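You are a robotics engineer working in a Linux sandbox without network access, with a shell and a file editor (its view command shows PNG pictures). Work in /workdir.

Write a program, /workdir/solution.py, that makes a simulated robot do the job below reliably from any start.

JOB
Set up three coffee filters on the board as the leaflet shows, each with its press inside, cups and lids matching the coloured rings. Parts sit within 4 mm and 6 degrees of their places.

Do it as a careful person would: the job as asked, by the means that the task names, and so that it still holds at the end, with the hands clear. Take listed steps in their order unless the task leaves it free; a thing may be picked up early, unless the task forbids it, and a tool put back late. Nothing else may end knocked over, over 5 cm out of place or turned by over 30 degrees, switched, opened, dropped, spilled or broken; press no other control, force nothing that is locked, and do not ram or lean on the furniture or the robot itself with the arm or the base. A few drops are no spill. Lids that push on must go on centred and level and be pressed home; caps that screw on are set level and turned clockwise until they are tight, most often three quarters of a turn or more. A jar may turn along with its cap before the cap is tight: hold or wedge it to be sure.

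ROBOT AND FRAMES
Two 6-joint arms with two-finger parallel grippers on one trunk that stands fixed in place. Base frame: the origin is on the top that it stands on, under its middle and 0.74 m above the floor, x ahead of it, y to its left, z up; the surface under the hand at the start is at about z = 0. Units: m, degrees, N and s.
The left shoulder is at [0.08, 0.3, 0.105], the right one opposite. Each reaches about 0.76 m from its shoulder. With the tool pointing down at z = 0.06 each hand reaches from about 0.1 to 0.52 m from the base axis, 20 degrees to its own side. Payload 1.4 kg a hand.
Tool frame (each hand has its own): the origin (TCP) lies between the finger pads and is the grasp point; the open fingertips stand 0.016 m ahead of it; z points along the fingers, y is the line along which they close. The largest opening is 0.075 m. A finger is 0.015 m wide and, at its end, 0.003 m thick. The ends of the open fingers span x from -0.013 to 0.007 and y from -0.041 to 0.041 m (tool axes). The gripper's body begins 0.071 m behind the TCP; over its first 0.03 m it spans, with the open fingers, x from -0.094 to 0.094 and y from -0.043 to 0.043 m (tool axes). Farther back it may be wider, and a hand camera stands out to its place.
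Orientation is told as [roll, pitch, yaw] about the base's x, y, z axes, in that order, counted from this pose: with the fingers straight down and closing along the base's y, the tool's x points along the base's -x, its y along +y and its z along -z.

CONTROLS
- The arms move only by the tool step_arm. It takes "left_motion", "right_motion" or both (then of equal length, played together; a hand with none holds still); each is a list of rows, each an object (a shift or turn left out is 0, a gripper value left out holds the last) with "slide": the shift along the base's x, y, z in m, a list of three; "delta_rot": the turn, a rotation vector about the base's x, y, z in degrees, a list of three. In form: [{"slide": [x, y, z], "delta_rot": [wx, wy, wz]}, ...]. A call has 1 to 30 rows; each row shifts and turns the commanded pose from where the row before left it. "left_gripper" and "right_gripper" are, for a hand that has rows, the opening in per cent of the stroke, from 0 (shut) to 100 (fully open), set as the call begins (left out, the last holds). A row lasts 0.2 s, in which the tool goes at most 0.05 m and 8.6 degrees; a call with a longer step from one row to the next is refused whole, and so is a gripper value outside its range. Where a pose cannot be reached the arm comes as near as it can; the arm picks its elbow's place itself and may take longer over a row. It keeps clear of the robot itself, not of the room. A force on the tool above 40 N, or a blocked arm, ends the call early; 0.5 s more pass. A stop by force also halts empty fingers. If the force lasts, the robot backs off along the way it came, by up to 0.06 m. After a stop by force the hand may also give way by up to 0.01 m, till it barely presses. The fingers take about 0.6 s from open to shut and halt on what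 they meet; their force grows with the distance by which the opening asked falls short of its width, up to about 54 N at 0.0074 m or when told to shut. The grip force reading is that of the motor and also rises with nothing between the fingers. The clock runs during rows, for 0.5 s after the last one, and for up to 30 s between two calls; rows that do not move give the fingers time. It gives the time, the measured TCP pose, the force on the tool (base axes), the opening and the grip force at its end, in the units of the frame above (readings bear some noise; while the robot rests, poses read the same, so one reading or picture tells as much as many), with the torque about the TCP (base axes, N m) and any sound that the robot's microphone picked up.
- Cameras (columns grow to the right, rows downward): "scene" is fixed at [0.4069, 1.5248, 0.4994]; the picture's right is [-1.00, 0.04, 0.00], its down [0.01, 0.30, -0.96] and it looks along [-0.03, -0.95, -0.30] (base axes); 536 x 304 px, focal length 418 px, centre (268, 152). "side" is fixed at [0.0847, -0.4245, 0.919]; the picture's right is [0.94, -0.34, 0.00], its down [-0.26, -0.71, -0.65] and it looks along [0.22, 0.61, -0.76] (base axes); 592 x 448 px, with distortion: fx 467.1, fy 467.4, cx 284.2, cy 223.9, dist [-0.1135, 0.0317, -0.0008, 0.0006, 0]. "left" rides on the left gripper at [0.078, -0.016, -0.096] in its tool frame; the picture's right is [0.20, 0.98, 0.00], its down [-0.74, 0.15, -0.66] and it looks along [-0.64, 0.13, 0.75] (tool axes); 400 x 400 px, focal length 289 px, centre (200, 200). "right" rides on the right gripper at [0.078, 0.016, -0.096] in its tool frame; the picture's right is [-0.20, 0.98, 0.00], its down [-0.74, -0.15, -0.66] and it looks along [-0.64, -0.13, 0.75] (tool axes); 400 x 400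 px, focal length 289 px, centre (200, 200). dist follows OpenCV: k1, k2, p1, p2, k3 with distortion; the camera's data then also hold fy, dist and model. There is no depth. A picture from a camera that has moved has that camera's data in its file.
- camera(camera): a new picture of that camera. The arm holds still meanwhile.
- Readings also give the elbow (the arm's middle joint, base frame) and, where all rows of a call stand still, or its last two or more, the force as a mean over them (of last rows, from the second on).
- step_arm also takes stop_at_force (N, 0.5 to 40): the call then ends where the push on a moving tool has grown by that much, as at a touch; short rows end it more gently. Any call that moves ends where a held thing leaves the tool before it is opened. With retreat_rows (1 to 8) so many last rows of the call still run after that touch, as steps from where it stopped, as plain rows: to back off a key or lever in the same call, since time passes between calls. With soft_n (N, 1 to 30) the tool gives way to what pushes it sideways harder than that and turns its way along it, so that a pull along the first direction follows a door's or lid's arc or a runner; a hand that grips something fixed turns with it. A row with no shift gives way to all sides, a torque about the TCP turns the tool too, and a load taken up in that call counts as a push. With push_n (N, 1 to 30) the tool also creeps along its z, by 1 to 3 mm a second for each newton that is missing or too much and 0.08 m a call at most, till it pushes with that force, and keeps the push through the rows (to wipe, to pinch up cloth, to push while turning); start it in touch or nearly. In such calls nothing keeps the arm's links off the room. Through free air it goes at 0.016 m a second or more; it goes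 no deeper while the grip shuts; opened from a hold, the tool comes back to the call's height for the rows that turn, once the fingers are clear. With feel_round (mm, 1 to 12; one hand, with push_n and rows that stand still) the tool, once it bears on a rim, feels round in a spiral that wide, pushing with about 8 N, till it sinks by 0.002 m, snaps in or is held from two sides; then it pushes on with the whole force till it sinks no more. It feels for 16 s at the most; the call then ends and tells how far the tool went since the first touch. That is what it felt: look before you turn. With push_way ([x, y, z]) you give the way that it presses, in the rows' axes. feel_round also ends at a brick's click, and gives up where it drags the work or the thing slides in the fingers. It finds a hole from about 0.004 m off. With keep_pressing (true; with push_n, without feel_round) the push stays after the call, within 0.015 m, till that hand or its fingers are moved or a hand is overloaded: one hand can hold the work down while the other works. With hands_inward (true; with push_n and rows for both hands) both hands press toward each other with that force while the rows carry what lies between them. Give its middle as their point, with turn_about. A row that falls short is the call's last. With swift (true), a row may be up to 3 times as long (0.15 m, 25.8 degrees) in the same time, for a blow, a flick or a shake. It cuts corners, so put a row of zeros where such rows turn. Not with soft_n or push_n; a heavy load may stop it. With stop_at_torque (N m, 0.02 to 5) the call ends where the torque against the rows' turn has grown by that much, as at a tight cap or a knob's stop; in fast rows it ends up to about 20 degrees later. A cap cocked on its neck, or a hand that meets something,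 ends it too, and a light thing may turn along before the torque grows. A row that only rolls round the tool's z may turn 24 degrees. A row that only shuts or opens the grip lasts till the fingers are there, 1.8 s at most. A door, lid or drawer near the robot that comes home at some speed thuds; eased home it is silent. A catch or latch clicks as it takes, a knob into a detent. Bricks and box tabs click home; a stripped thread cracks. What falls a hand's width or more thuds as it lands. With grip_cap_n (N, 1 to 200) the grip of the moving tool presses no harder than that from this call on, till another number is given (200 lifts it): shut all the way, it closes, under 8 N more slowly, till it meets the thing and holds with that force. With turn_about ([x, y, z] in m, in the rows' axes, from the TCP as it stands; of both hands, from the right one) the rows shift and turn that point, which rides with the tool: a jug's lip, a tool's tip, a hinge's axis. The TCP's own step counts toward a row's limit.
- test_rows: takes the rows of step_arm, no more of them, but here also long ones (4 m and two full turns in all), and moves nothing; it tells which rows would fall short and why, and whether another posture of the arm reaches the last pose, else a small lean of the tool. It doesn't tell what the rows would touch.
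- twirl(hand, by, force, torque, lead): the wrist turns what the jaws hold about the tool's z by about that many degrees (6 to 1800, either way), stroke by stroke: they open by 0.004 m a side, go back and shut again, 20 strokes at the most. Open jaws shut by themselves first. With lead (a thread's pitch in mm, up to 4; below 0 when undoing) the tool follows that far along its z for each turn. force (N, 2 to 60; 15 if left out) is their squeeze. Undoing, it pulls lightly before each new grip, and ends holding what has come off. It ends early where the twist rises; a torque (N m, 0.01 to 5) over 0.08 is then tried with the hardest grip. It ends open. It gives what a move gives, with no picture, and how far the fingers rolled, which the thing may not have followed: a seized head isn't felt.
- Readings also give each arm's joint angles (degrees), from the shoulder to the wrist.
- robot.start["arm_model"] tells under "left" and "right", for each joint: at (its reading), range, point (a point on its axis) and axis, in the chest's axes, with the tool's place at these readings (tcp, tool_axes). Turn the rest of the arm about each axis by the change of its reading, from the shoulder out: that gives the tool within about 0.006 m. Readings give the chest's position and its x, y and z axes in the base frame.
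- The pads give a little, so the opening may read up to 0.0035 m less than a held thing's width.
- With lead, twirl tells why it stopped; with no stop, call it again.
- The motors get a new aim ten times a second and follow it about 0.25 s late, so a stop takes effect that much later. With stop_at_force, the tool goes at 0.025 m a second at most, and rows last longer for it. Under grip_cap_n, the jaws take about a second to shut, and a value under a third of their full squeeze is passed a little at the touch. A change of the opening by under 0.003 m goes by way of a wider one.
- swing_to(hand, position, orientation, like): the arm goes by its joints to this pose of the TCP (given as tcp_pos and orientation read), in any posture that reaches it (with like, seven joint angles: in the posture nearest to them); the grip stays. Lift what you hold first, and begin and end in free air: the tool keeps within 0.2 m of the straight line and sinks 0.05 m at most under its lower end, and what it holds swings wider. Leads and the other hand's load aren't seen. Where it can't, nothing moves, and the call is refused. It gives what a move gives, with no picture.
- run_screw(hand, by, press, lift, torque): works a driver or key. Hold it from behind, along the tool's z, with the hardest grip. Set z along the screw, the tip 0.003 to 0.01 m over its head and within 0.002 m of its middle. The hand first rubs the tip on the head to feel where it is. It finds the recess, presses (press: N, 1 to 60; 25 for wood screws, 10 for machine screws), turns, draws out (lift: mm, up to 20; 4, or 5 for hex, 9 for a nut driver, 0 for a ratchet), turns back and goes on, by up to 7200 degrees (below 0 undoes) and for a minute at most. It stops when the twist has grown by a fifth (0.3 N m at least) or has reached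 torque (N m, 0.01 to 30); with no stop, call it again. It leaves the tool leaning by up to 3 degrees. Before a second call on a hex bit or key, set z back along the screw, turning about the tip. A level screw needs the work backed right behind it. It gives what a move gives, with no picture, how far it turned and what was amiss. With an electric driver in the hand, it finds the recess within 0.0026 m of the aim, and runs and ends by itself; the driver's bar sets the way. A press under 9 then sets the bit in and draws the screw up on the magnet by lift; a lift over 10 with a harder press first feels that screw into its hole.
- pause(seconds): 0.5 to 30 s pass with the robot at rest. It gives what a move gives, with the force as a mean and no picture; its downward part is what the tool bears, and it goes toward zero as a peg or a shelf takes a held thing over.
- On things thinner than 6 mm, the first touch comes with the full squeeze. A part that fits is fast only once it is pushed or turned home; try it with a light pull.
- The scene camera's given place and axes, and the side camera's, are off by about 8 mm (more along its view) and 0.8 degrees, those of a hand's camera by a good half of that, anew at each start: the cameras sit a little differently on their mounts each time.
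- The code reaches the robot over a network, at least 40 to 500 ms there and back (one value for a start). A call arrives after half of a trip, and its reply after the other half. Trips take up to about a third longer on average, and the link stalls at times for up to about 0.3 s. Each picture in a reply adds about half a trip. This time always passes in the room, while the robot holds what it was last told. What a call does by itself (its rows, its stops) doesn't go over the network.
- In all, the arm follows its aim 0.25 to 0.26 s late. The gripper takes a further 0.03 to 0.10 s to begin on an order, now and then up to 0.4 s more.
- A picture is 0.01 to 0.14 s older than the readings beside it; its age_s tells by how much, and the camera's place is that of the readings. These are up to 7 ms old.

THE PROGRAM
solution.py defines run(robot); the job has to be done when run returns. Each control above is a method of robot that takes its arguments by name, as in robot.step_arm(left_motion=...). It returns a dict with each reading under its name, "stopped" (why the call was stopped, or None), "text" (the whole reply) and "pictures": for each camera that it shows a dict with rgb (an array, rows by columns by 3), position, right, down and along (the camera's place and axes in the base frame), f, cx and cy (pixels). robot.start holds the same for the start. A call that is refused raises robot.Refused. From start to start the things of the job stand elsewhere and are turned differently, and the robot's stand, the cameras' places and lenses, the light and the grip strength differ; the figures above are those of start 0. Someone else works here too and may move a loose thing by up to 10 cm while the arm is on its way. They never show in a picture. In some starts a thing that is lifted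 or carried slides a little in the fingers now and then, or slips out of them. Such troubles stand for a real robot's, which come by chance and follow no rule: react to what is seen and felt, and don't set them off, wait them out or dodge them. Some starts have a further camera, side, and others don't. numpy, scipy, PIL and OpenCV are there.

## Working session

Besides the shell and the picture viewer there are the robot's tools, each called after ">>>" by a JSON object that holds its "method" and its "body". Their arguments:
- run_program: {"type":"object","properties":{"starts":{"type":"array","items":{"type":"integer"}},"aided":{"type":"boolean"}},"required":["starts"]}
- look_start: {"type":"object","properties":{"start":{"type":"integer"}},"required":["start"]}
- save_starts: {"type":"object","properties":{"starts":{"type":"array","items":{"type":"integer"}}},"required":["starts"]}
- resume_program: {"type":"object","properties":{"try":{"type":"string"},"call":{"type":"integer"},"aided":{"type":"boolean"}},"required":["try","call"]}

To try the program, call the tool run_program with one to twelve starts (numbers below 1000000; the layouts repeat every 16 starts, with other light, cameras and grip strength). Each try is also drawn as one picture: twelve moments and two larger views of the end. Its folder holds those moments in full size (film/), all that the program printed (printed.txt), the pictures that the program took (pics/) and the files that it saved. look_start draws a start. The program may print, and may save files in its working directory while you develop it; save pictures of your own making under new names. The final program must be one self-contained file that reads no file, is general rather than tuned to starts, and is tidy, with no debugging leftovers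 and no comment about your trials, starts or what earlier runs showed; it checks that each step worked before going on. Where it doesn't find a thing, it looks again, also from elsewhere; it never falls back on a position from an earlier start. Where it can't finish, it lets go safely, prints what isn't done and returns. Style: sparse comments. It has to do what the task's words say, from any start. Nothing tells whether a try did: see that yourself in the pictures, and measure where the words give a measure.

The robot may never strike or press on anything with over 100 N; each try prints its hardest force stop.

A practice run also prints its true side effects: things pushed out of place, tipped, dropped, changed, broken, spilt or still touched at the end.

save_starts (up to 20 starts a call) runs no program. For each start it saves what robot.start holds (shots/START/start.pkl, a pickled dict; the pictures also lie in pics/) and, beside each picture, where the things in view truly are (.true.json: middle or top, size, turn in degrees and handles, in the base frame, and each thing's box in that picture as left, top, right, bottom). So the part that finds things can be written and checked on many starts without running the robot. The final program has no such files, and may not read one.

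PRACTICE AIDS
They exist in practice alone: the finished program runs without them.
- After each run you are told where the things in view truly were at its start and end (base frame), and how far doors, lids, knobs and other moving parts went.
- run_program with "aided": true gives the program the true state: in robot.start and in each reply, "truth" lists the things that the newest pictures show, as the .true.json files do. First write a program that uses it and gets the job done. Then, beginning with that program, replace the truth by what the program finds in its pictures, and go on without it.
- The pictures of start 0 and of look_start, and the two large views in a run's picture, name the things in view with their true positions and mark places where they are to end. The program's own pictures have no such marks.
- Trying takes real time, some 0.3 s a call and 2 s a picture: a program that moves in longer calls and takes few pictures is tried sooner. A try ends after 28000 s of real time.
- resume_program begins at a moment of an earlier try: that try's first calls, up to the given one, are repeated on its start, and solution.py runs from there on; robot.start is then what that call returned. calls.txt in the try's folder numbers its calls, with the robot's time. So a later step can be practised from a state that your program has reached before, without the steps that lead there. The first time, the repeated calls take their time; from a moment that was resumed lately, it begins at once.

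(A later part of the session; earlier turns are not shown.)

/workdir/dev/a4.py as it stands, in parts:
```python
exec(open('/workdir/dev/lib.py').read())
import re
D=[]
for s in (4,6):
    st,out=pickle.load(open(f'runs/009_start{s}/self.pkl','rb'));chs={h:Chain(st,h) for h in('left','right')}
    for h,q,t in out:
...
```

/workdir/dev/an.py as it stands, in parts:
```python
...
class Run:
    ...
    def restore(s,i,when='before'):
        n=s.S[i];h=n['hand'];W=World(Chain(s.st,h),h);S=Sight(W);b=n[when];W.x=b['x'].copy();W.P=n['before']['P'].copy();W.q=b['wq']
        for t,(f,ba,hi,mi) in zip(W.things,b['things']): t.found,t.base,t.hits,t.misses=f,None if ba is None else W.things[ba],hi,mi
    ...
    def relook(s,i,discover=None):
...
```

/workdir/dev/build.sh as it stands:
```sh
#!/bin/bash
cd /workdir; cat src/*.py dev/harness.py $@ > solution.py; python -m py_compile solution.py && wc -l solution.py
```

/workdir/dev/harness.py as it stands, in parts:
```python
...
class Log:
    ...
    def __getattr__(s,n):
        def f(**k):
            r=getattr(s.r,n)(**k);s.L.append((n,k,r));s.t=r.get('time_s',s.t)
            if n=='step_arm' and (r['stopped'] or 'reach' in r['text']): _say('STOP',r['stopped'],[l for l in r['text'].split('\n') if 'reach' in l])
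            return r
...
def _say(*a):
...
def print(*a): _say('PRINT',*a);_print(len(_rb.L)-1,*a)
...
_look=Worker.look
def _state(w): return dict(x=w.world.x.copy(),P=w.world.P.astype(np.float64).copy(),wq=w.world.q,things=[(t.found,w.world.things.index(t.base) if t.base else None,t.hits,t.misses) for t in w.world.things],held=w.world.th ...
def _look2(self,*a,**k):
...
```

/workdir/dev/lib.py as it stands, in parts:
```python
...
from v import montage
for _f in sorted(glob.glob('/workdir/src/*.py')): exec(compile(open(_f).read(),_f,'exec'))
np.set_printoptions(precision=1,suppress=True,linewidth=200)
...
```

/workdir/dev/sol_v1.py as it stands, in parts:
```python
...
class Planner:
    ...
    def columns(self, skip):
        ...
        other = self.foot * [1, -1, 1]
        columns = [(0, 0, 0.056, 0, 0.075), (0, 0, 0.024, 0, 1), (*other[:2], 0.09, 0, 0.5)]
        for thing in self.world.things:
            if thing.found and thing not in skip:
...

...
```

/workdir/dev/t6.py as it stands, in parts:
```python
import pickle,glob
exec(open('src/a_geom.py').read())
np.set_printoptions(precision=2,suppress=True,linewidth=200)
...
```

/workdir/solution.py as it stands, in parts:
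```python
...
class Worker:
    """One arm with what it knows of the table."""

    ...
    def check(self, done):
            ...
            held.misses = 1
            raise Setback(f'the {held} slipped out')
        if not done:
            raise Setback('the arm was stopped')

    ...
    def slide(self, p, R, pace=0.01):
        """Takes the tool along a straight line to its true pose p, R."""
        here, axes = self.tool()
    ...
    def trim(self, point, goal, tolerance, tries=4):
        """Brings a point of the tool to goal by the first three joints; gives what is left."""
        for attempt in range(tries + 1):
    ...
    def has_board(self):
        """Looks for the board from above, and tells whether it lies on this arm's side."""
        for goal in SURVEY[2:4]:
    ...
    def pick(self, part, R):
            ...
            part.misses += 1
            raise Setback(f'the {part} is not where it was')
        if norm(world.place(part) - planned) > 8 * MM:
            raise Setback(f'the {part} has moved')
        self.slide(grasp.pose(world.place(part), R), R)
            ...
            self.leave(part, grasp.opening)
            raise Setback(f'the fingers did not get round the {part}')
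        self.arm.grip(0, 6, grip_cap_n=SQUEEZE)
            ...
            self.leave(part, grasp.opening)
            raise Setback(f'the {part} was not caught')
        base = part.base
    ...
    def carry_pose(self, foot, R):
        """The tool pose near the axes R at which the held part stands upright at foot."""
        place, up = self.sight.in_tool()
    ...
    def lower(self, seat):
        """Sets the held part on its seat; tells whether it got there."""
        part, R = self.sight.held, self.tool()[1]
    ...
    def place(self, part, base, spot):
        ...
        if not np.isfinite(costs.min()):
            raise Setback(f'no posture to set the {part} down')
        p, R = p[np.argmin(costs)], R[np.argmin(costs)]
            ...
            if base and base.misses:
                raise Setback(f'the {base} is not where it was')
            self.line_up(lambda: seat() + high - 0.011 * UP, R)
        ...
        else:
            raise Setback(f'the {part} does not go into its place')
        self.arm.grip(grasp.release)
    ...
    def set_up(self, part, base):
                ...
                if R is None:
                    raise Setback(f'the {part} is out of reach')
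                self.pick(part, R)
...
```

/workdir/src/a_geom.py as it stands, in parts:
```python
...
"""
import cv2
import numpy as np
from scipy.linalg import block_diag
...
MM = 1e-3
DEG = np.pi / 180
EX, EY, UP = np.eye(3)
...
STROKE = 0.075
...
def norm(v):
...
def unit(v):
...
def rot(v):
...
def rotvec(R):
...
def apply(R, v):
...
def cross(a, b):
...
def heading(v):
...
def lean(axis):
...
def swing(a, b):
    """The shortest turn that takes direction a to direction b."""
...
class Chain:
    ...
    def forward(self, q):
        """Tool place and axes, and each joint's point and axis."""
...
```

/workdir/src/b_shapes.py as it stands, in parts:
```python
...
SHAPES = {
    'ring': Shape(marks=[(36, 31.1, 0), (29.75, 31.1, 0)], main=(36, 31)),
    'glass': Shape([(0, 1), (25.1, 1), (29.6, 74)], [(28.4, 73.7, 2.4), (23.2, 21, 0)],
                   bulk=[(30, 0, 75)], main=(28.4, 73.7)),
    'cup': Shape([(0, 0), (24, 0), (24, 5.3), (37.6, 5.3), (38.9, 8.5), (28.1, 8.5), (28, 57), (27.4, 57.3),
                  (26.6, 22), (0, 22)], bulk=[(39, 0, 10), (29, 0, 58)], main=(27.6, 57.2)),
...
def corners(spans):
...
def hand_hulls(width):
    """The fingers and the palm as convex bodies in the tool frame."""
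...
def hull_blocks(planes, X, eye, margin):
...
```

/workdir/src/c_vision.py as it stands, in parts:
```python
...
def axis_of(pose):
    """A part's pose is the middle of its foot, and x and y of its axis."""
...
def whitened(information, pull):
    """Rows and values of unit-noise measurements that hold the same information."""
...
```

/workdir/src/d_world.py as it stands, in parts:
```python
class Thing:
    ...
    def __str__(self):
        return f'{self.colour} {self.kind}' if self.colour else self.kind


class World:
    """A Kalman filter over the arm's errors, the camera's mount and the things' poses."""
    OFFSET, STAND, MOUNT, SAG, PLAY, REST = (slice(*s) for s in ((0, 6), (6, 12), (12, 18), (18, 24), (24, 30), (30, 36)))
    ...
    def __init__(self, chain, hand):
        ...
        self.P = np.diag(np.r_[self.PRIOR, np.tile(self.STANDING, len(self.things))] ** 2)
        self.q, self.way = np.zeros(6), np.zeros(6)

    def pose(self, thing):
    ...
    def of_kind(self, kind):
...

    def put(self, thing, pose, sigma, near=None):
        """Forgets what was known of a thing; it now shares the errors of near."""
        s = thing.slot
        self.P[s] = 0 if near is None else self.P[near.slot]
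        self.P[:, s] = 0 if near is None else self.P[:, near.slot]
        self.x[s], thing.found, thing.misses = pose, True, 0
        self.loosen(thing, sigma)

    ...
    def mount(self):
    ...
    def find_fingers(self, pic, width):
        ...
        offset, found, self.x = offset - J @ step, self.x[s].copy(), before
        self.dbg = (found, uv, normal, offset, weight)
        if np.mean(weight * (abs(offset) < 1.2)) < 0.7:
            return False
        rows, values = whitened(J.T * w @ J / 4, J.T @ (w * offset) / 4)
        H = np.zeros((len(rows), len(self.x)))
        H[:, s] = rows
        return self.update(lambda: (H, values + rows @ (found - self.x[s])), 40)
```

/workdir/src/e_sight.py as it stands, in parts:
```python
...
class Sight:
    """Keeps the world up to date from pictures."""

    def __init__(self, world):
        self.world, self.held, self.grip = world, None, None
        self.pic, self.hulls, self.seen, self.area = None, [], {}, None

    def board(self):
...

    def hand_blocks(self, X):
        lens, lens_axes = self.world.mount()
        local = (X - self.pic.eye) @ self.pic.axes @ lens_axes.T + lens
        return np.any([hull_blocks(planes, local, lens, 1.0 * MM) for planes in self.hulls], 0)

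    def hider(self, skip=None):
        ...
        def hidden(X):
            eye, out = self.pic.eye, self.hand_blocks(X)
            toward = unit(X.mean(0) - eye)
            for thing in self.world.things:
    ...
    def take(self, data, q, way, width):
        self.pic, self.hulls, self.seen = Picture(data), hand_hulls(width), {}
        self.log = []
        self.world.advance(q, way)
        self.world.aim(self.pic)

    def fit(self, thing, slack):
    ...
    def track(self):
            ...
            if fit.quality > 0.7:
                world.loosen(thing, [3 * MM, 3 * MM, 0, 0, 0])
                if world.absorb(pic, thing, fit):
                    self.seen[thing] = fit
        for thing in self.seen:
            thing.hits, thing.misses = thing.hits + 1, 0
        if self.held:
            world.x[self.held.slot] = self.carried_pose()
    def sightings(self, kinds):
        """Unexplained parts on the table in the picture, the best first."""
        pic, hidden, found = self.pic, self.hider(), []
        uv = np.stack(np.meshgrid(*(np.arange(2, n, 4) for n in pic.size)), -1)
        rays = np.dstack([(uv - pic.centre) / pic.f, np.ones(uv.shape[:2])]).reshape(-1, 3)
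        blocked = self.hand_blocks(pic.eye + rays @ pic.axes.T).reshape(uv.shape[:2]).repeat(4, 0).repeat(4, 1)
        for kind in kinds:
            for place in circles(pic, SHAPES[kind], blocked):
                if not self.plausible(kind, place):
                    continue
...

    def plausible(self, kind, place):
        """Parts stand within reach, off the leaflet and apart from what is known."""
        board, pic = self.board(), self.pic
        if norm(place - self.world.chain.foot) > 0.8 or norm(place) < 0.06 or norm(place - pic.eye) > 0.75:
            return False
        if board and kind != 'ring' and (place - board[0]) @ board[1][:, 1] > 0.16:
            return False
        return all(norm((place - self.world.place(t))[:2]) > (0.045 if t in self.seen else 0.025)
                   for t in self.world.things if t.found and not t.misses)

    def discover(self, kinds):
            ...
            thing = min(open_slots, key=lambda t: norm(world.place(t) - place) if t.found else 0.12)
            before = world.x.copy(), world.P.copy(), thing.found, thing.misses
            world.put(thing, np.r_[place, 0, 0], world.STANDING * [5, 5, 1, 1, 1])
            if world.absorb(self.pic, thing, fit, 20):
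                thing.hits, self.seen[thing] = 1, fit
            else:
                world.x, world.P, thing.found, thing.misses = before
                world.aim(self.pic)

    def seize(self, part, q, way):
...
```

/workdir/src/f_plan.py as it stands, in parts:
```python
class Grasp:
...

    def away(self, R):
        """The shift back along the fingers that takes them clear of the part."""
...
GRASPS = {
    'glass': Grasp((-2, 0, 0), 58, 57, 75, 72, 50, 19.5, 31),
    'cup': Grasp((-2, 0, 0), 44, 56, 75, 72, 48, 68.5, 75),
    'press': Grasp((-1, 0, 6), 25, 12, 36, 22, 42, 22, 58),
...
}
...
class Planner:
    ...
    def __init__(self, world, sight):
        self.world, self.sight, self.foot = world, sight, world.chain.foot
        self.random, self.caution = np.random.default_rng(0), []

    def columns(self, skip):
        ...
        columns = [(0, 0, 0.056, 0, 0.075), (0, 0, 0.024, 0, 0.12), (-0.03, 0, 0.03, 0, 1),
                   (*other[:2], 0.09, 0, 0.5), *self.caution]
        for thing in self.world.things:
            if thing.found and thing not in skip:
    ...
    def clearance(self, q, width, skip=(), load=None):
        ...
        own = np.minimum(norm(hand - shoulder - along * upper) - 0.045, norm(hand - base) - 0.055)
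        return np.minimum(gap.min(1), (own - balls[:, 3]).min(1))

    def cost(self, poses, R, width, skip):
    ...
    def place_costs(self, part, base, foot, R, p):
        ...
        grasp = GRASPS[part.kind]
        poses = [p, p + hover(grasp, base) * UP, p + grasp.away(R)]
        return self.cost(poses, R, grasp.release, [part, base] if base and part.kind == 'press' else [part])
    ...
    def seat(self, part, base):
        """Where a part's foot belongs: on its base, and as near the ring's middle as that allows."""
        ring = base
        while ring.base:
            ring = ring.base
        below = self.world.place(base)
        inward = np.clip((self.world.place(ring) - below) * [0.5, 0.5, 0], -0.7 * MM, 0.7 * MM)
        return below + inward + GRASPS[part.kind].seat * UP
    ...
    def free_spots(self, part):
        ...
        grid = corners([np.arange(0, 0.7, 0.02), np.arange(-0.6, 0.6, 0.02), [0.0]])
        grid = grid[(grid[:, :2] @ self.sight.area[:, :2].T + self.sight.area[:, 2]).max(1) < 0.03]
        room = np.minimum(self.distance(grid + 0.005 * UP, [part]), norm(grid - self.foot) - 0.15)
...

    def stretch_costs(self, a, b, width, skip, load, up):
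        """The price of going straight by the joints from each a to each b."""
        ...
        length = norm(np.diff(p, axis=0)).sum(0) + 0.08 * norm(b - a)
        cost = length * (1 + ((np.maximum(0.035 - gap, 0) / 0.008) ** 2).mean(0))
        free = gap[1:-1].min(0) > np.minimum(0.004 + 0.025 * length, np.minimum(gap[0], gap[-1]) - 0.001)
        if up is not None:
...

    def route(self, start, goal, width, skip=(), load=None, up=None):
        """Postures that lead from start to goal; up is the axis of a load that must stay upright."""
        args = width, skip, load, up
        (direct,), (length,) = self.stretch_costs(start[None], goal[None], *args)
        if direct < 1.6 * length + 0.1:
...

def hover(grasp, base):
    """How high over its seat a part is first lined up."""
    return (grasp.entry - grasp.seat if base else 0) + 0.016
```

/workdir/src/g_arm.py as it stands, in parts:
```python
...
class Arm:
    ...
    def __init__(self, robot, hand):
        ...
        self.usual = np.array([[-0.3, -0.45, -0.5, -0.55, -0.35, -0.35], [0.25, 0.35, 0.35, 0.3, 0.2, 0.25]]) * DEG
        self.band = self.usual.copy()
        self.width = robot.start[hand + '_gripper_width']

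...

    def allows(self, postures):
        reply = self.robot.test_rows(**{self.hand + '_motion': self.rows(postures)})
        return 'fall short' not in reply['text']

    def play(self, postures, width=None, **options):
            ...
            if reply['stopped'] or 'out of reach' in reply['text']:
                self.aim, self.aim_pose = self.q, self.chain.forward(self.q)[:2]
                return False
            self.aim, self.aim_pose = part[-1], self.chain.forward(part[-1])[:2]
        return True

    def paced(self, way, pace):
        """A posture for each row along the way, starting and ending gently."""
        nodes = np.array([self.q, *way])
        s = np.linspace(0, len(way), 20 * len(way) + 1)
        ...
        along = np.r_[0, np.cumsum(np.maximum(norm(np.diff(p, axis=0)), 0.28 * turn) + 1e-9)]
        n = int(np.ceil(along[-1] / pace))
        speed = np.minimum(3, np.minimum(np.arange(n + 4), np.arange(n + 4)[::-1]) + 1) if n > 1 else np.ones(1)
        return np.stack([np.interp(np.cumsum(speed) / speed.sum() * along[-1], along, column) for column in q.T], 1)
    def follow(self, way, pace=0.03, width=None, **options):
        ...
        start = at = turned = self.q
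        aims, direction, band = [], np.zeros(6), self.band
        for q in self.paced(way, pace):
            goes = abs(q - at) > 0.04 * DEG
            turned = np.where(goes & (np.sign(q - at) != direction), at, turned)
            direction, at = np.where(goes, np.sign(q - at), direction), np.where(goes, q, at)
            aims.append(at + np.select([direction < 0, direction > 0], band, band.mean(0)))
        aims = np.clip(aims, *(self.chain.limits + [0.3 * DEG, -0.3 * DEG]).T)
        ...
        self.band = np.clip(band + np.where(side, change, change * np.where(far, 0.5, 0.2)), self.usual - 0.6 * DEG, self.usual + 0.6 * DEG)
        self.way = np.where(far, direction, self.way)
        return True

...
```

```bash
cd /workdir && cp -r src dev/src_v2 && python - <<'E'
import re
def sub(f,a,b,n=1):
    s=open(f).read();assert s.count(a)>=1,(f,a);open(f,'w').write(s.replace(a,b,n))
# world
f='src/d_world.py'
sub(f,"""        return f'{self.colour} {self.kind}' if self.colour else self.kind
""","""        return f'{self.colour} {self.kind}' if self.colour else self.kind

    def root(self):
        return self.base.root() if self.base else self
""")
sub(f,"""        self.q, self.way = np.zeros(6), np.zeros(6)
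""","""        self.q, self.way, self.mount_known = np.zeros(6), np.zeros(6), False
""")
sub(f,"""    def put(self, thing, pose, sigma, near=None):
        \"\"\"Forgets what was known of a thing; it now shares the errors of near.\"\"\"
        s = thing.slot
        self.P[s] = 0 if near is None else self.P[near.slot]
        self.P[:, s] = 0 if near is None else self.P[:, near.slot]
        self.x[s], thing.found, thing.misses = pose, True, 0
""","""    def stacked(self, ring, kind):
        return next((t for t in self.of_kind(kind) if t.root() is ring), None)

    def put(self, thing, pose, sigma):
        \"\"\"Forgets what was known of a thing and gives it a new pose.\"\"\"
        s = thing.slot
        self.P[s] = self.P[:, s] = 0
        self.x[s], thing.found, thing.misses = pose, True, 0
""")
sub(f,"""        if np.mean(weight * (abs(offset) < 1.2)) < 0.7:
            return False
        rows, values = whitened(J.T * w @ J / 4, J.T @ (w * offset) / 4)
        H = np.zeros((len(rows), len(self.x)))
        H[:, s] = rows
        return self.update(lambda: (H, values + rows @ (found - self.x[s])), 40)
""","""        if np.mean(weight * (abs(offset) < 1.2)) > 0.7:
            rows, values = whitened(J.T * w @ J / 4, J.T @ (w * offset) / 4)
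            H = np.zeros((len(rows), len(self.x)))
            H[:, s] = rows
            self.mount_known = self.update(lambda: (H, values + rows @ (found - self.x[s])), 40)
""")
sub(f,"        self.dbg = (found, uv, normal, offset, weight)\n","")
# sight
f='src/e_sight.py'
sub(f,"""        self.pic, self.hulls, self.seen, self.area = None, [], {}, None
""","""        self.pic, self.hulls, self.seen = None, [], {}
""")
sub(f,"""    def hand_blocks(self, X):
        lens, lens_axes = self.world.mount()
        local = (X - self.pic.eye) @ self.pic.axes @ lens_axes.T + lens
        return np.any([hull_blocks(planes, local, lens, 1.0 * MM) for planes in self.hulls], 0)
""","""    def hand_blocks(self, X, hulls):
        lens, lens_axes = self.world.mount()
        local = (X - self.pic.eye) @ self.pic.axes @ lens_axes.T + lens
        return np.any([hull_blocks(planes, local, lens, 1.0 * MM) for planes in hulls], 0)

    def hand_mask(self, hulls):
        pic = self.pic
        uv = np.stack(np.meshgrid(*(np.arange(2, n, 4) for n in pic.size)), -1)
        rays = np.dstack([(uv - pic.centre) / pic.f, np.ones(uv.shape[:2])]).reshape(-1, 3)
        return self.hand_blocks(pic.eye + rays @ pic.axes.T, hulls).reshape(uv.shape[:2]).repeat(4, 0).repeat(4, 1)
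""")
sub(f,"self.hand_blocks(X)\n","self.hand_blocks(X, self.hulls)\n")
sub(f,"""        self.log = []
""","""        self.log = []
        if width > STROKE - 4 * MM and not self.world.mount_known:
            self.world.find_fingers(self.pic, width)
""")
sub(f,"""                world.loosen(thing, [3 * MM, 3 * MM, 0, 0, 0])
                if world.absorb(pic, thing, fit):
                    self.seen[thing] = fit
        for thing in self.seen:
            thing.hits, thing.misses = thing.hits + 1, 0
""","""                world.loosen(thing, [3 * MM, 3 * MM] + ([1 * MM, 1.5 * DEG, 1.5 * DEG] if thing.base else [0, 0, 0]))
                if world.absorb(pic, thing, fit):
                    self.seen[thing] = fit
        for thing in list(self.seen):
            thing.hits, thing.misses = thing.hits + 1, 0
            if not thing.base and any(t.kind == thing.kind and t is not thing and t.found and t.hits >= thing.hits
                                      and norm(world.place(t) - world.place(thing)) < 0.02 for t in self.seen):
                thing.found = False
                del self.seen[thing]
""")
sub(f,"""        pic, hidden, found = self.pic, self.hider(), []
        uv = np.stack(np.meshgrid(*(np.arange(2, n, 4) for n in pic.size)), -1)
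        rays = np.dstack([(uv - pic.centre) / pic.f, np.ones(uv.shape[:2])]).reshape(-1, 3)
        blocked = self.hand_blocks(pic.eye + rays @ pic.axes.T).reshape(uv.shape[:2]).repeat(4, 0).repeat(4, 1)
""","""        pic, hidden, blocked, found = self.pic, self.hider(), self.hand_mask(self.hulls), []
""")
sub(f,"""        board, pic = self.board(), self.pic
        if norm(place - self.world.chain.foot) > 0.8 or norm(place) < 0.06 or norm(place - pic.eye) > 0.75:
            return False
        if board and kind != 'ring' and (place - board[0]) @ board[1][:, 1] > 0.16:
            return False
        return all(norm((place - self.world.place(t))[:2]) > (0.045 if t in self.seen else 0.025)
                   for t in self.world.things if t.found and not t.misses)
""","""        return (self.workspace(place) and norm(place - self.pic.eye) < 0.75
                and all(norm((place - self.world.place(t))[:2]) > (0.045 if t in self.seen else 0.025)
                        for t in self.world.things if t.found and not t.misses))

    def workspace(self, X):
        board, reach = self.board(), norm((X - self.world.chain.foot)[..., :2])
        inside = (reach < 0.82) & (reach > 0.05) & (norm(X[..., :2]) > 0.06)
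        return inside & ((X - board[0]) @ board[1][:, 1] < 0.16) if board else inside
""")
sub(f,"""    def plausible(self, kind, place):
        \"\"\"Parts stand within reach, off the leaflet and apart from what is known.\"\"\"
""","""    def plausible(self, place):
        \"\"\"Parts stand within reach, off the leaflet and apart from what is known.\"\"\"
""")
sub(f,"self.plausible(kind, place)","self.plausible(place)",2)
sub(f,"""            before = world.x.copy(), world.P.copy(), thing.found, thing.misses
""","""            before, old = (world.x.copy(), world.P.copy(), thing.found, thing.misses), world.place(thing)
""")
sub(f,"""                thing.hits, self.seen[thing] = 1, fit
""","""                thing.hits, self.seen[thing] = 1, fit
                for rider in world.things:
                    if rider.base and rider.root() is thing:
                        world.put(rider, world.pose(rider) + np.r_[world.place(thing) - old, 0, 0], world.STANDING + 1 * MM)
""")
# planner
f='src/f_plan.py'
sub(f,"19.5, 31)","19, 31)");sub(f,"68.5, 75)","69.2, 75)")
sub(f,"""        self.random, self.caution = np.random.default_rng(0), []
""","""        self.random, self.barred, self.area = np.random.default_rng(0), np.zeros((0, 6)), None
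""")
sub(f,"""                   (*other[:2], 0.09, 0, 0.5), *self.caution]
""","""                   (*other[:2], 0.09, 0, 0.5)]
""")
sub(f,"""        return np.minimum(gap.min(1), (own - balls[:, 3]).min(1))
""","""        barred = np.maximum(0.12 * norm(q[:, None] - self.barred).min(1, initial=9) - 0.006, 0.002)
        return np.min([gap.min(1), (own - balls[:, 3]).min(1), barred], 0)

    def bar(self, postures):
        \"\"\"Keeps later plans away from postures that the arm would not or could not take.\"\"\"
        self.barred = np.vstack([self.barred, postures])
""")
sub(f,"""        ring = base
        while ring.base:
            ring = ring.base
        below = self.world.place(base)
        inward = np.clip((self.world.place(ring) - below)""","""        below = self.world.place(base)
        inward = np.clip((self.world.place(base.root()) - below)""")
sub(f,"self.sight.area[:, :2].T + self.sight.area[:, 2]","self.area[:, :2].T + self.area[:, 2]")
sub(f,"""    def stretch_costs(self, a, b, width, skip, load, up):""","""    def stretch_costs(self, a, b, width, skip, load, up, doubts):""")
sub(f,"""        cost = length * (1 + ((np.maximum(0.035 - gap, 0) / 0.008) ** 2).mean(0))
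""","""        risk = (np.maximum(0.035 - gap, 0) / 0.008) ** 2
        for thing in doubts:
            place = self.world.place(thing)
            low = np.maximum(thing.shape.height + 0.05 - p[..., 2], 0) * (norm((p - place)[..., :2]) < 0.18)
            risk += (low / 0.008) ** 2
        cost = length * (1 + risk.mean(0))
""")
sub(f,"""    def route(self, start, goal, width, skip=(), load=None, up=None):
        \"\"\"Postures that lead from start to goal; up is the axis of a load that must stay upright.\"\"\"
        args = width, skip, load, up
""","""    def route(self, start, goal, width, skip, load, up, doubts):
        \"\"\"Postures from start to goal. The load's axis up stays upright; doubts may have been moved.\"\"\"
        args = width, skip, load, up, doubts
""")
s=open(f).read()
s=s.replace('''

def hover(grasp, base):
    """How high over its seat a part is first lined up."""
    return (grasp.entry - grasp.seat if base else 0) + 0.016
''','''

class Lookout:
    """Chooses views from above that show the most of where wanted things may be."""
    GRID = corners([np.arange(-0.05, 0.86, 0.025), np.arange(-0.8, 0.81, 0.025), [0.0]])

    def __init__(self, planner):
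        self.world, self.sight, self.planner = planner.world, planner.sight, planner
        free = np.pad(~self.sight.hand_mask(hand_hulls(0)), 1)
        self.room = cv2.distanceTransform(np.uint8(free), cv2.DIST_L2, 3)
        self.unseen = np.ones(len(self.GRID))

    def chance(self, q, X):
        """How likely a part at each point X is to be made out from each posture."""
        p, R = self.world.tool(q)[:2]
        (lens, lens_axes), pic = self.world.mount(), self.sight.pic
        rays = X + 0.03 * UP - (p + R @ lens)[:, None]
        Y = rays @ R @ lens_axes
        depth = np.maximum(Y[..., 2], 0.01)
        u, v = np.clip(Y[..., :2] / depth[..., None] * pic.f + pic.centre + 1, 0, pic.size + 1).astype(int).transpose(2, 0, 1)
        whole = self.room[v, u] * depth / pic.f > 0.055
        return whole * np.interp(norm(rays), [0.35, 0.7], [0.8, 0.2]) * np.interp(lean(-unit(rays)), [0.3, 1], [1, 0.4])

    def looked(self, q):
        self.unseen *= 1 - self.chance(q[None], self.GRID)[0]

    def best(self, q, wanted, placed=()):
        """The next posture from which to look for wanted things, and at placed ones."""
        world, random, n = self.world, self.planner.random, 400
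        board, odds = self.sight.board(), 0
        wide = np.exp(-0.5 * (norm(self.GRID - (board[0] if board else world.chain.foot + 0.3 * EX)) / 0.3) ** 2)
        for thing in wanted:
            near = np.exp(-0.5 * (norm((self.GRID - world.place(thing))[:, :2]) / 0.07) ** 2) * thing.found
            each = (near + 0.005 * wide) * self.unseen * self.sight.workspace(self.GRID)
            odds = odds + each / each.sum()
        X = np.array([world.place(t) for t in placed] + list(self.GRID if wanted else []))
        odds = np.r_[np.ones(len(placed)), odds if wanted else []]

        turn, shoulder, height, side, roll = random.uniform([-100, -35, 58, 28, 90], [75, 25, 95, 52, 116], (n, 5)).T
        flip = random.choice([-1, 1], n)
        views = np.c_[turn, shoulder, height - shoulder, np.full(n, 84), 90 - flip * side, flip * roll] * DEG
        views = views[(self.planner.clearance(views, 0) > 0.04) & (world.tool(views)[0][:, 2] > 0.24)]
        return views[np.argmax(self.chance(views, X) @ odds * np.exp(-0.08 * norm(views - q)))]
''')
s=s.replace("p + hover(grasp, base) * UP","p + grasp.hover(base) * UP")
s=s.replace('''    def away(self, R):''','''    def depth(self, base):
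        return self.entry - self.seat if base else 0

    def hover(self, base):
        return self.depth(base) + 0.016

    def away(self, R):''')
open(f,'w').write(s)
# arm
f='src/g_arm.py'
sub(f,'''    def allows(self, postures):
        reply = self.robot.test_rows(**{self.hand + '_motion': self.rows(postures)})
        return 'fall short' not in reply['text']
''','''    def refuses(self, postures):
        """The numbers of the postures that the arm would fall short of."""
        reply = self.robot.test_rows(**{self.hand + '_motion': self.rows(postures)})
        short = re.search(r'fall short: row ([\\d, ]+)', reply['text'])
        return [int(n) - 1 for n in re.findall(r'\\d+', short[1])] if short else []
''')
sub(f,"""        self.band = self.usual.copy()
""","""        self.band, self.centred = self.usual.copy(), np.zeros(6, bool)
""")
sub(f,"""                self.aim, self.aim_pose = self.q, self.chain.forward(self.q)[:2]
""","""                self.aim, self.aim_pose = self.q, self.chain.forward(self.q)[:2]
                self.centred = np.zeros(6, bool)
""")
sub(f,'''    def paced(self, way, pace):
        """A posture for each row along the way, starting and ending gently."""
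''','''    def paced(self, way, pace, rows=None):
        """A posture for each row along the way, starting and ending gently."""
''')
sub(f,"""        n = int(np.ceil(along[-1] / pace))
""","""        n = min(int(np.ceil(along[-1] / pace)), (rows or 999) - 4)
""")
sub(f,"""        aims, direction, band = [], np.zeros(6), self.band
""","""        aims, direction, band = [], np.zeros(6), self.band
        rest = np.where(self.centred, np.clip(self.aim - start, *band), band.mean(0))
""")
sub(f,"band, band.mean(0)))","band, rest))")
sub(f,"""        self.way = np.where(far, direction, self.way)
""","""        self.way, self.centred = np.where(far, direction, self.way), direction == 0
""")
sub('src/a_geom.py','import cv2\n','import re\n\nimport cv2\n')
E
cat > src/h_job.py <<'E'


SURVEY = np.array([[-70, -15, 80, 84, 50, 114], [-45, 5, 60, 84, 50, 114], [-20, -5, 68, 84, 50, 114],
                   [5, -15, 80, 84, 50, 114], [30, -5, 68, 84, 50, 114], [52, -25, 90, 84, 50, 114]]) * DEG
BASES = {'glass': 'ring', 'cup': 'glass', 'press': 'cup', 'lid': 'cup'}
SQUEEZE = 25


class Worker:
    """One arm with what it knows of the table."""

    def __init__(self, robot, hand):
        self.robot, self.hand, self.arm = robot, hand, Arm(robot, hand)
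        self.world = World(self.arm.chain, hand)
        self.sight = Sight(self.world)
        self.planner = Planner(self.world, self.sight)
        self.sight.take(robot.start['pictures'][hand], self.arm.q, self.arm.way, self.arm.width)

    def rise(self):
        self.arm.follow([np.r_[self.arm.q[0], np.array([-5, 85, 84, 90]) * DEG, self.arm.q[5]]])

    def park(self):
        self.arm.follow([np.array([-40, -20, 95, 84, 90, 0]) * DEG], width=STROKE)

    def look(self, discover=()):
        data = self.robot.camera(camera=self.hand)['pictures'][self.hand]
        self.sight.take(data, self.arm.q, self.arm.way, self.arm.width)
        if self.sight.held:
            self.sight.watch_grip()
        self.sight.track()
        if discover:
            self.sight.discover(discover)
        return self.sight.seen

    def tool(self):
        return self.world.tool(self.arm.q, self.arm.way)[:2]

    def check(self, done):
        held = self.sight.held
        if held and self.arm.width < GRASPS[held.kind].width - 6 * MM:
            p, R = self.tool()
            self.sight.let_go(np.r_[(p + R @ self.sight.in_tool()[0])[:2], 0, 0, 0], 10 * MM, None)
            held.misses = 1
            raise Setback(f'the {held} slipped out')
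        if not done:
            self.planner.bar(self.arm.q)
            raise Setback('the arm was stopped')

    def travel(self, goal, width=None, beyond=(), target=None):
        """Goes to a posture by a free way, unless it or the postures beyond are out of reach."""
        held, load, up = self.sight.held, None, None
        if held:
            foot, up = self.sight.in_tool()
            a, radius = np.arange(8) * np.pi / 4, held.shape.bulk[0, 0]
            load = foot + radius * np.c_[np.cos(a), np.sin(a), 0 * a] @ swing(UP, up).T
        doubts = [t for t in self.world.things if t is target or t.found and t.misses]
        for _ in range(4):
            way = self.planner.route(self.arm.q, goal, max(width or 0, self.arm.width), [held], load, up, doubts)
            if way is None:
                break
            postures = np.array([*self.arm.paced(way, 0.04, 24), *beyond])
            refused = self.arm.refuses(postures)
            if not refused:
                self.check(self.arm.follow(way, 0.022 if held else 0.035, width))
                return True
            self.planner.bar(postures[refused])
            if refused[-1] >= len(postures) - len(beyond) - 1:
                return False
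        self.planner.bar(goal)
        return False

    def slide(self, p, R, pace=0.01):
        """Takes the tool along a straight line to its true pose p, R."""
        here, axes = self.tool()
        s = np.linspace(0, 1, int(norm(p - here) / 0.015) + 2)[1:, None]
        way, room = self.world.joints(here + s * (p - here), rot(s * rotvec(R @ axes.T)) @ axes, self.arm.way)
        self.check(room.min() > -1 * DEG and self.arm.follow(list(way), pace))

    def levers(self, point):
        """A point of the tool, and how each joint moves it."""
        p, R, points, axes = self.world.tool(self.arm.q, self.arm.way)
        return p + R @ point, cross(axes, p + R @ point - points)

    def trim(self, point, goal, tolerance, tries=4):
        """Brings a point of the tool to goal by the first three joints; gives what is left."""
        for attempt in range(tries + 1):
            place, levers = self.levers(point)
            error, J = goal - place, levers[:3]
            if norm(error / tolerance) < 1 or attempt == tries:
                return error
            step = np.linalg.solve(J @ J.T + 1e-4 * np.eye(3), J @ error)
            step[abs(step) * norm(J) < 0.35 * min(tolerance)] = 0
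            self.check(self.arm.follow([self.arm.q + np.r_[step, 0, 0, 0]], 0.005))

    def sink(self, point, level):
        """Lowers a point of the tool by the shoulder alone: the other joints' friction can't lead it astray."""
        for _ in range(2):
            place, levers = self.levers(point)
            if place[2] > level + 1 * MM:
                self.check(self.arm.follow([self.arm.q + np.eye(6)[1] * (level - place[2]) / levers[1, 2]], 0.004))

    def finds_board(self, views):
        """Looks for the board from above, and tells whether it lies on this arm's side."""
        for goal in views:
            self.arm.follow([goal], 0.035, 0)
            self.look(SHAPES)
            rings = [self.world.place(t) for t in self.world.of_kind('ring') if t.found]
            if rings:
                return np.mean(rings, 0)[1] * self.arm.chain.foot[1] > 0
        return False

    def survey(self):
        lookout = Lookout(self.planner)
        for goal in SURVEY[[1, 0, 3, 4, 5]]:
            self.arm.follow([goal], 0.035, 0)
            self.look(SHAPES)
            lookout.looked(self.arm.q)
        self.search(lookout, 24)
        self.planner.area = ConvexHull([self.world.place(t)[:2] for t in self.world.things]).equations

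    def search(self, lookout, views):
        """Looks from ever new places till each loose thing has been seen twice where it now is."""
        for view in range(views + 1):
            wanted = [t for t in self.world.things if not t.base and (not t.found or t.misses > 1 or t.hits < 2)]
            if not wanted:
                return
            if view == views:
                raise Setback('not to be found: ' + ', '.join(map(str, wanted)))
            self.note('search', *wanted)
            for thing in wanted:
                thing.misses += 1
            once = [t for t in wanted if t.found and t.hits == 1 and t.misses < 3]
            if self.travel(lookout.best(self.arm.q, [t for t in wanted if t not in once], once), 0):
                self.look(SHAPES)
                lookout.looked(self.arm.q)

    def inspect(self, parts):
        """Looks at parts on the board from above; gives those that it could not make out."""
        lookout, parts = Lookout(self.planner), list(parts)
        for _ in range(3):
            if parts and self.travel(lookout.best(self.arm.q, [], parts), 0):
                seen = self.look()
                parts = [t for t in parts if t not in seen]
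        self.note('inspect unseen', *parts)
        return parts

    def posture(self, p, R):
        return self.world.joints(p, R)[0]

    def approach(self, part, base):
        """Brings the open hand before a part; gives its axes, and a spot if the part needs a second grip."""
        grasp, planned = GRASPS[part.kind], self.world.place(part)
        for _ in range(30):
            R, spot = self.planner.transfer(part, base)
            if R is None:
                break
            p, spare = grasp.pose(planned, R), 4 * MM * (unit(self.arm.chain.foot - planned) - UP)
            beyond = self.posture(np.array([p + grasp.away(R) / 2, p, p + spare]), R)
            if self.travel(self.posture(p + grasp.away(R), R), grasp.opening, beyond, part):
                if part not in self.look():
                    part.misses += 2
                    raise Setback(f'the {part} is not where it was')
                if norm(self.world.place(part) - planned) > 8 * MM:
                    raise Setback(f'the {part} has moved')
                return R, spot
        self.planner.barred = self.planner.barred[:0]
        raise Setback(f'the {part} is out of reach')

    def pick(self, part, R):
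        grasp, world, base = GRASPS[part.kind], self.world, part.base
        try:
            self.slide(grasp.pose(world.place(part), R), R)
            self.look()
            error = self.trim(grasp.point, world.place(part) + grasp.level * UP, np.array([1.5, 1.5, 1.2]) * MM)
            self.note('grasp', part, error)
            if part.misses or norm(error) > 5 * MM:
                raise Setback(f'the fingers did not get round the {part}')
            self.arm.grip(0, 6, grip_cap_n=SQUEEZE)
            if abs(self.arm.width - grasp.width) > 5 * MM:
                raise Setback(f'the {part} was not caught')
        except Setback:
            self.leave(part, grasp.release if base else grasp.opening)
            raise
        self.sight.seize(part, self.arm.q, self.arm.way)
        self.look()
        p, R = self.tool()
        self.slide(p + (grasp.hover(base) * UP if base else 0.6 * grasp.away(R)), R)
        self.look()

    def carry_pose(self, foot, R):
        """The tool pose near the axes R at which the held part stands upright at foot."""
        place, up = self.sight.in_tool()
        axis = R @ up
        R = rot(unit(cross(axis, UP)) * lean(axis)[..., None]) @ R
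        return foot - apply(R, place), R

    def carry(self, base, seat):
        """Takes the held part to a place over its seat."""
        part, planner = self.sight.held, self.planner
        grasp, R = GRASPS[part.kind], self.tool()[1]
        turns = planner.headings(seat) - heading(cross(R[:, 1], UP))
        poses, axes = self.carry_pose(seat, rot(turns[:, None] * UP) @ R)
        for _ in range(8):
            costs = planner.place_costs(part, base, seat, axes, poses) + (TURNS / (45 * DEG)) ** 2
            if not np.isfinite(costs.min()):
                break
            p, R = poses[np.argmin(costs)], axes[np.argmin(costs)]
            beyond = self.posture(np.array([p - 4 * MM * UP, p + grasp.away(R)]), R)
            if self.travel(self.posture(p + grasp.hover(base) * UP, R), None, beyond):
                return
        raise Setback(f'no posture to set the {part} down')

    def line_up(self, mouth):
        """Holds the part where the shoulder will swing it through mouth(), by pictures that show both."""
        part, rise = self.sight.held, 7 * MM
        for attempt in range(6):
            point, before = self.sight.in_tool()[0], self.arm.q
            lever, shoulder = self.levers(point)[1][1], self.world.tool(before)[3][1]
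            goal, tip = mouth() + lever / lever[2] * rise, rot(shoulder * rise / lever[2])
            if not attempt or lean(axis_of(self.world.pose(part)) @ tip) > 2.5 * DEG:
                R = tip @ self.carry_pose(goal, self.tool()[1])[1]
                self.slide(goal - R @ point, R)
            if attempt:
                error = self.trim(point, goal, np.array([0.8, 0.8, 2]) * MM)
                self.note('hover', part, error, part in self.sight.seen)
            if self.arm.q is before:
                break
            self.look()

    def lower(self, seat, depth):
        """Sets the held part on its seat; tells whether it got there."""
        part, point = self.sight.held, self.sight.in_tool()[0]
        deep = depth > 9 * MM
        self.sink(point, seat()[2] + (depth - 4 * MM if deep else -0.5 * MM))
        self.note('sunk', part, self.levers(point)[0] - seat())
        if deep and norm((self.levers(point)[0] - seat())[:2]) < 2.5 * MM:
            for left in np.arange(depth - 14 * MM, 3 * MM, -12 * MM).tolist() + [1 * MM]:
                self.slide(*self.carry_pose(seat() + left * UP, self.tool()[1]), 0.005)
                self.note('deep', part, self.levers(point)[0] - seat())
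            self.sink(point, seat()[2] - 0.5 * MM)
        self.look()
        error = self.world.place(part) - seat()
        self.note('down', part, error, part in self.sight.seen, round(lean(axis_of(self.world.pose(part))) / DEG, 1))
        return norm(error[:2]) < 2.4 * MM and error[2] < 2.5 * MM

    def place(self, base, spot):
        part = self.sight.held
        grasp, world = GRASPS[part.kind], self.world

        def seat():
            return self.planner.seat(part, base) if base else spot

        self.carry(base, seat())
        for _ in range(4):
            self.look()
            if base and base.misses:
                base.root().misses += 2
                raise Setback(f'the {base} is not where it was')
            try:
                self.line_up(lambda: seat() + (grasp.depth(base) - 2 * MM) * UP)
                if self.lower(seat, grasp.depth(base)):
                    break
            except Setback as trouble:
                if not self.sight.held:
                    raise
                print(trouble)
            p, R = self.tool()
            self.slide(p + (seat()[2] + grasp.hover(base) - (p + R @ self.sight.in_tool()[0])[2]) * UP, R)
        else:
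            raise Setback(f'the {part} does not go into its place')
        self.arm.grip(grasp.release)
        self.sight.let_go(np.r_[world.place(part)[:2], seat()[2], 0, 0], 1.2 * MM, base)
        self.leave(part, grasp.release)
        self.note('left', part, world.place(part) - seat(), part in self.sight.seen, round(lean(axis_of(world.pose(part))) / DEG, 1))

    def leave(self, part, width):
        if self.arm.width < width - 2 * MM:
            self.arm.grip(width)
        p, R = self.tool()
        self.slide(p + GRASPS[part.kind].away(R), R, 0.012)
        self.look()

    def put_aside(self):
        part = self.sight.held
        for spot in self.planner.free_spots(part) if part else ():
            try:
                return self.place(None, spot)
            except Setback as trouble:
                print(trouble)
                if not self.sight.held:
                    return

    def note(self, *what):
        pass

    def seated(self, part):
        if part is None or part.misses > 1:
            return False
        pose, below = self.world.pose(part), self.world.place(part.base)
        off = max(norm((pose[:3] - place)[:2]) for place in (below, self.world.place(part.root())))
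        high = pose[2] - below[2] - GRASPS[part.kind].seat
        return off < 3.2 * MM and abs(high) < 3 * MM and lean(axis_of(pose)) < 4 * DEG

    def set_up(self, kind, ring):
        world = self.world
        for _ in range(8):
            part, base = world.stacked(ring, kind), world.stacked(ring, BASES[kind])
            if self.seated(part):
                return
            try:
                self.put_aside()
                if part and part.misses > 1:
                    part.base = None
                self.search(Lookout(self.planner), 12)
                loose = [t for t in world.of_kind(kind) if not t.base and t.colour in (None, ring.colour)]
                part = world.stacked(ring, kind) or min(loose, key=lambda t: norm(world.place(t) - world.place(ring)))
                R, spot = self.approach(part, base)
                self.pick(part, R)
                self.place(base if spot is None else None, spot)
            except Setback as trouble:
                print(trouble)
        if not self.seated(world.stacked(ring, kind)):
            raise Setback(f'gave up on the {kind} of the {ring}')

    def work(self):
        rings = self.world.of_kind('ring')
        self.survey()
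        for kind in GRASPS:
            for ring in rings:
                self.set_up(kind, ring)
            self.inspect(self.world.of_kind(kind))
            for ring in rings:
                self.set_up(kind, ring)

    def undone(self):
        return [f'{kind} on the {ring}' for kind in GRASPS for ring in self.world.of_kind('ring')
                if not self.seated(self.world.stacked(ring, kind))]


def run(robot):
    workers = [Worker(robot, hand) for hand in ('left', 'right')]
    for worker in workers:
        worker.rise()
    for views in (SURVEY[2:4], SURVEY):
        for worker, other in (workers, workers[::-1]):
            other.park()
            if worker.finds_board(views):
                try:
                    worker.work()
                except Setback as trouble:
                    print(trouble)
                    worker.put_aside()
                undone = worker.undone()
                print('Not done: ' + ', '.join(undone) if undone else 'All three filters are set up.')
                return
    print('Not done: the board was not found.')
E
cat > dev/t12.py <<'E'
exec(open('/workdir/dev/an.py').read())
r=Run('008_start2');W,S=r.relook(15);P=Planner(W,S);L=Lookout(P)
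for i in (5,7,9,11,13,15): L.looked(r.S[i]['q'])
w=[t for t in W.things if not t.found];print([str(t) for t in w],[(str(t),t.hits) for t in W.things]);q=r.S[15]['q']
k=np.argmin(norm(L.GRID-[0.345,0.504,0]));print(L.unseen[k])
for n in range(8):
    t0=time.time();q=L.best(q,w);c=L.chance(q[None],L.GRID)[0];L.looked(q);print(q/DEG,W.tool(q)[0]*1000,'%.2f'%c[k],(c>0).sum(),'%.1fs'%(time.time()-t0))
print(L.best(q,[],W.of_kind('ring'))/DEG)
E
python dev/t12.py; dev/build.sh
```

```text
['glass'] [('red ring', 3), ('gold ring', 3), ('green ring', 1), ('glass', 4), ('glass', 2), ('glass', 0), ('red cup', 3), ('gold cup', 3), ('green cup', 3), ('press', 2), ('press', 2), ('press', 2), ('red lid', 1), ('gold lid', 2), ('green lid', 1)]
1.0
[-12.5 -20.   90.1  84.   60.5 109.6] [309.2 236.8 313.3] 0.00 174 0.8s
[-81.8 -15.8  95.9  84.   55.  105.4] [216.3 515.1 275.6] 0.71 122 0.3s
[-44.1 -33.4  99.1  84.   55.5 103.1] [267.6 329.  316.4] 0.51 216 0.3s
[-94.3 -17.7  86.5  84.   58.6 109.4] [155.9 553.5 323.8] 0.55 160 0.4s
[  6.2 -28.5 101.2  84.   56.6  96.7] [225.  153.9 286.5] 0.00 153 0.3s
[-29.6  21.6  43.1  84.   57.5 104.3] [480.  397.8 347.2] 0.00 248 0.3s
[ -29.4  -20.2   96.2   84.   121.3 -110.8] [194.9 519.7 289.2] 0.00 162 0.3s
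[ -0.6 -18.1  95.3  84.  130.3 -95.4] [273.3 443.6 306.6] 0.00 258 0.3s
[  33.3   15.1   59.5   84.   119.3 -101.8]
1592 solution.py
```

```bash
cd /workdir && cat > dev/ed.py <<'E'
def sub(f,a,b,n=1):
    f='/workdir/src/'+[x for x in __import__('os').listdir('/workdir/src') if x.startswith(f) and x.endswith('.py')][0]
    s=open(f).read();assert s.count(a)>=1,(f,a);open(f,'w').write(s.replace(a,b,n))
E
python - <<'E'
exec(open('/workdir/dev/ed.py').read())
sub('h',"held.misses = 1","held.misses = 2")
sub('h',"base.root().misses += 2","base.misses += 2")
sub('h','''            part, base = world.stacked(ring, kind), world.stacked(ring, BASES[kind])
            if self.seated(part):
                return
            try:
                self.put_aside()
                if part and part.misses > 1:
                    part.base = None
                self.search(Lookout(self.planner), 12)
''','''            if self.seated(world.stacked(ring, kind)):
                return
            try:
                self.recover()
                base = world.stacked(ring, BASES[kind])
                if base is None:
                    break
''')
sub('h','''    def set_up(self, kind, ring):''','''    def recover(self):
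        """Frees the hand and finds whatever has gone missing."""
        self.put_aside()
        gone = self.inspect(t for t in self.world.things if t.base and t.misses > 1 and t.kind != 'press')
        self.search(Lookout(self.planner), 12)
        for thing in gone:
            if thing.misses > 1:
                thing.base = None
        self.search(Lookout(self.planner), 12)

    def set_up(self, kind, ring):''')
sub('h',"        if part is None or part.misses > 1:","        if part is None or part.misses > 1 and part.kind != 'press':")
sub('h',"        self.note('inspect unseen', *parts)\n","        if parts: self.note('inspect unseen', *parts)\n")
E
sed -i 's/W=World(Chain(s.st,h),h);S=Sight(W)/W=World(Chain(s.st,h),h);W.mount_known=True;S=Sight(W)/' dev/an.py
python - <<'E'
s=open('/workdir/dev/harness.py').read()
s=s.replace("            if n=='step_arm' and","            if n=='test_rows' and 'fall short' in r['text']: _say('REFUSED',r['text'][:130])\n            if n=='step_arm' and")
s=s.replace("def _state(w)","_bar=Planner.bar\ndef _state(w)")
open('/workdir/dev/harness.py','w').write(s)
E
dev/build.sh
```

```text
1603 solution.py
```

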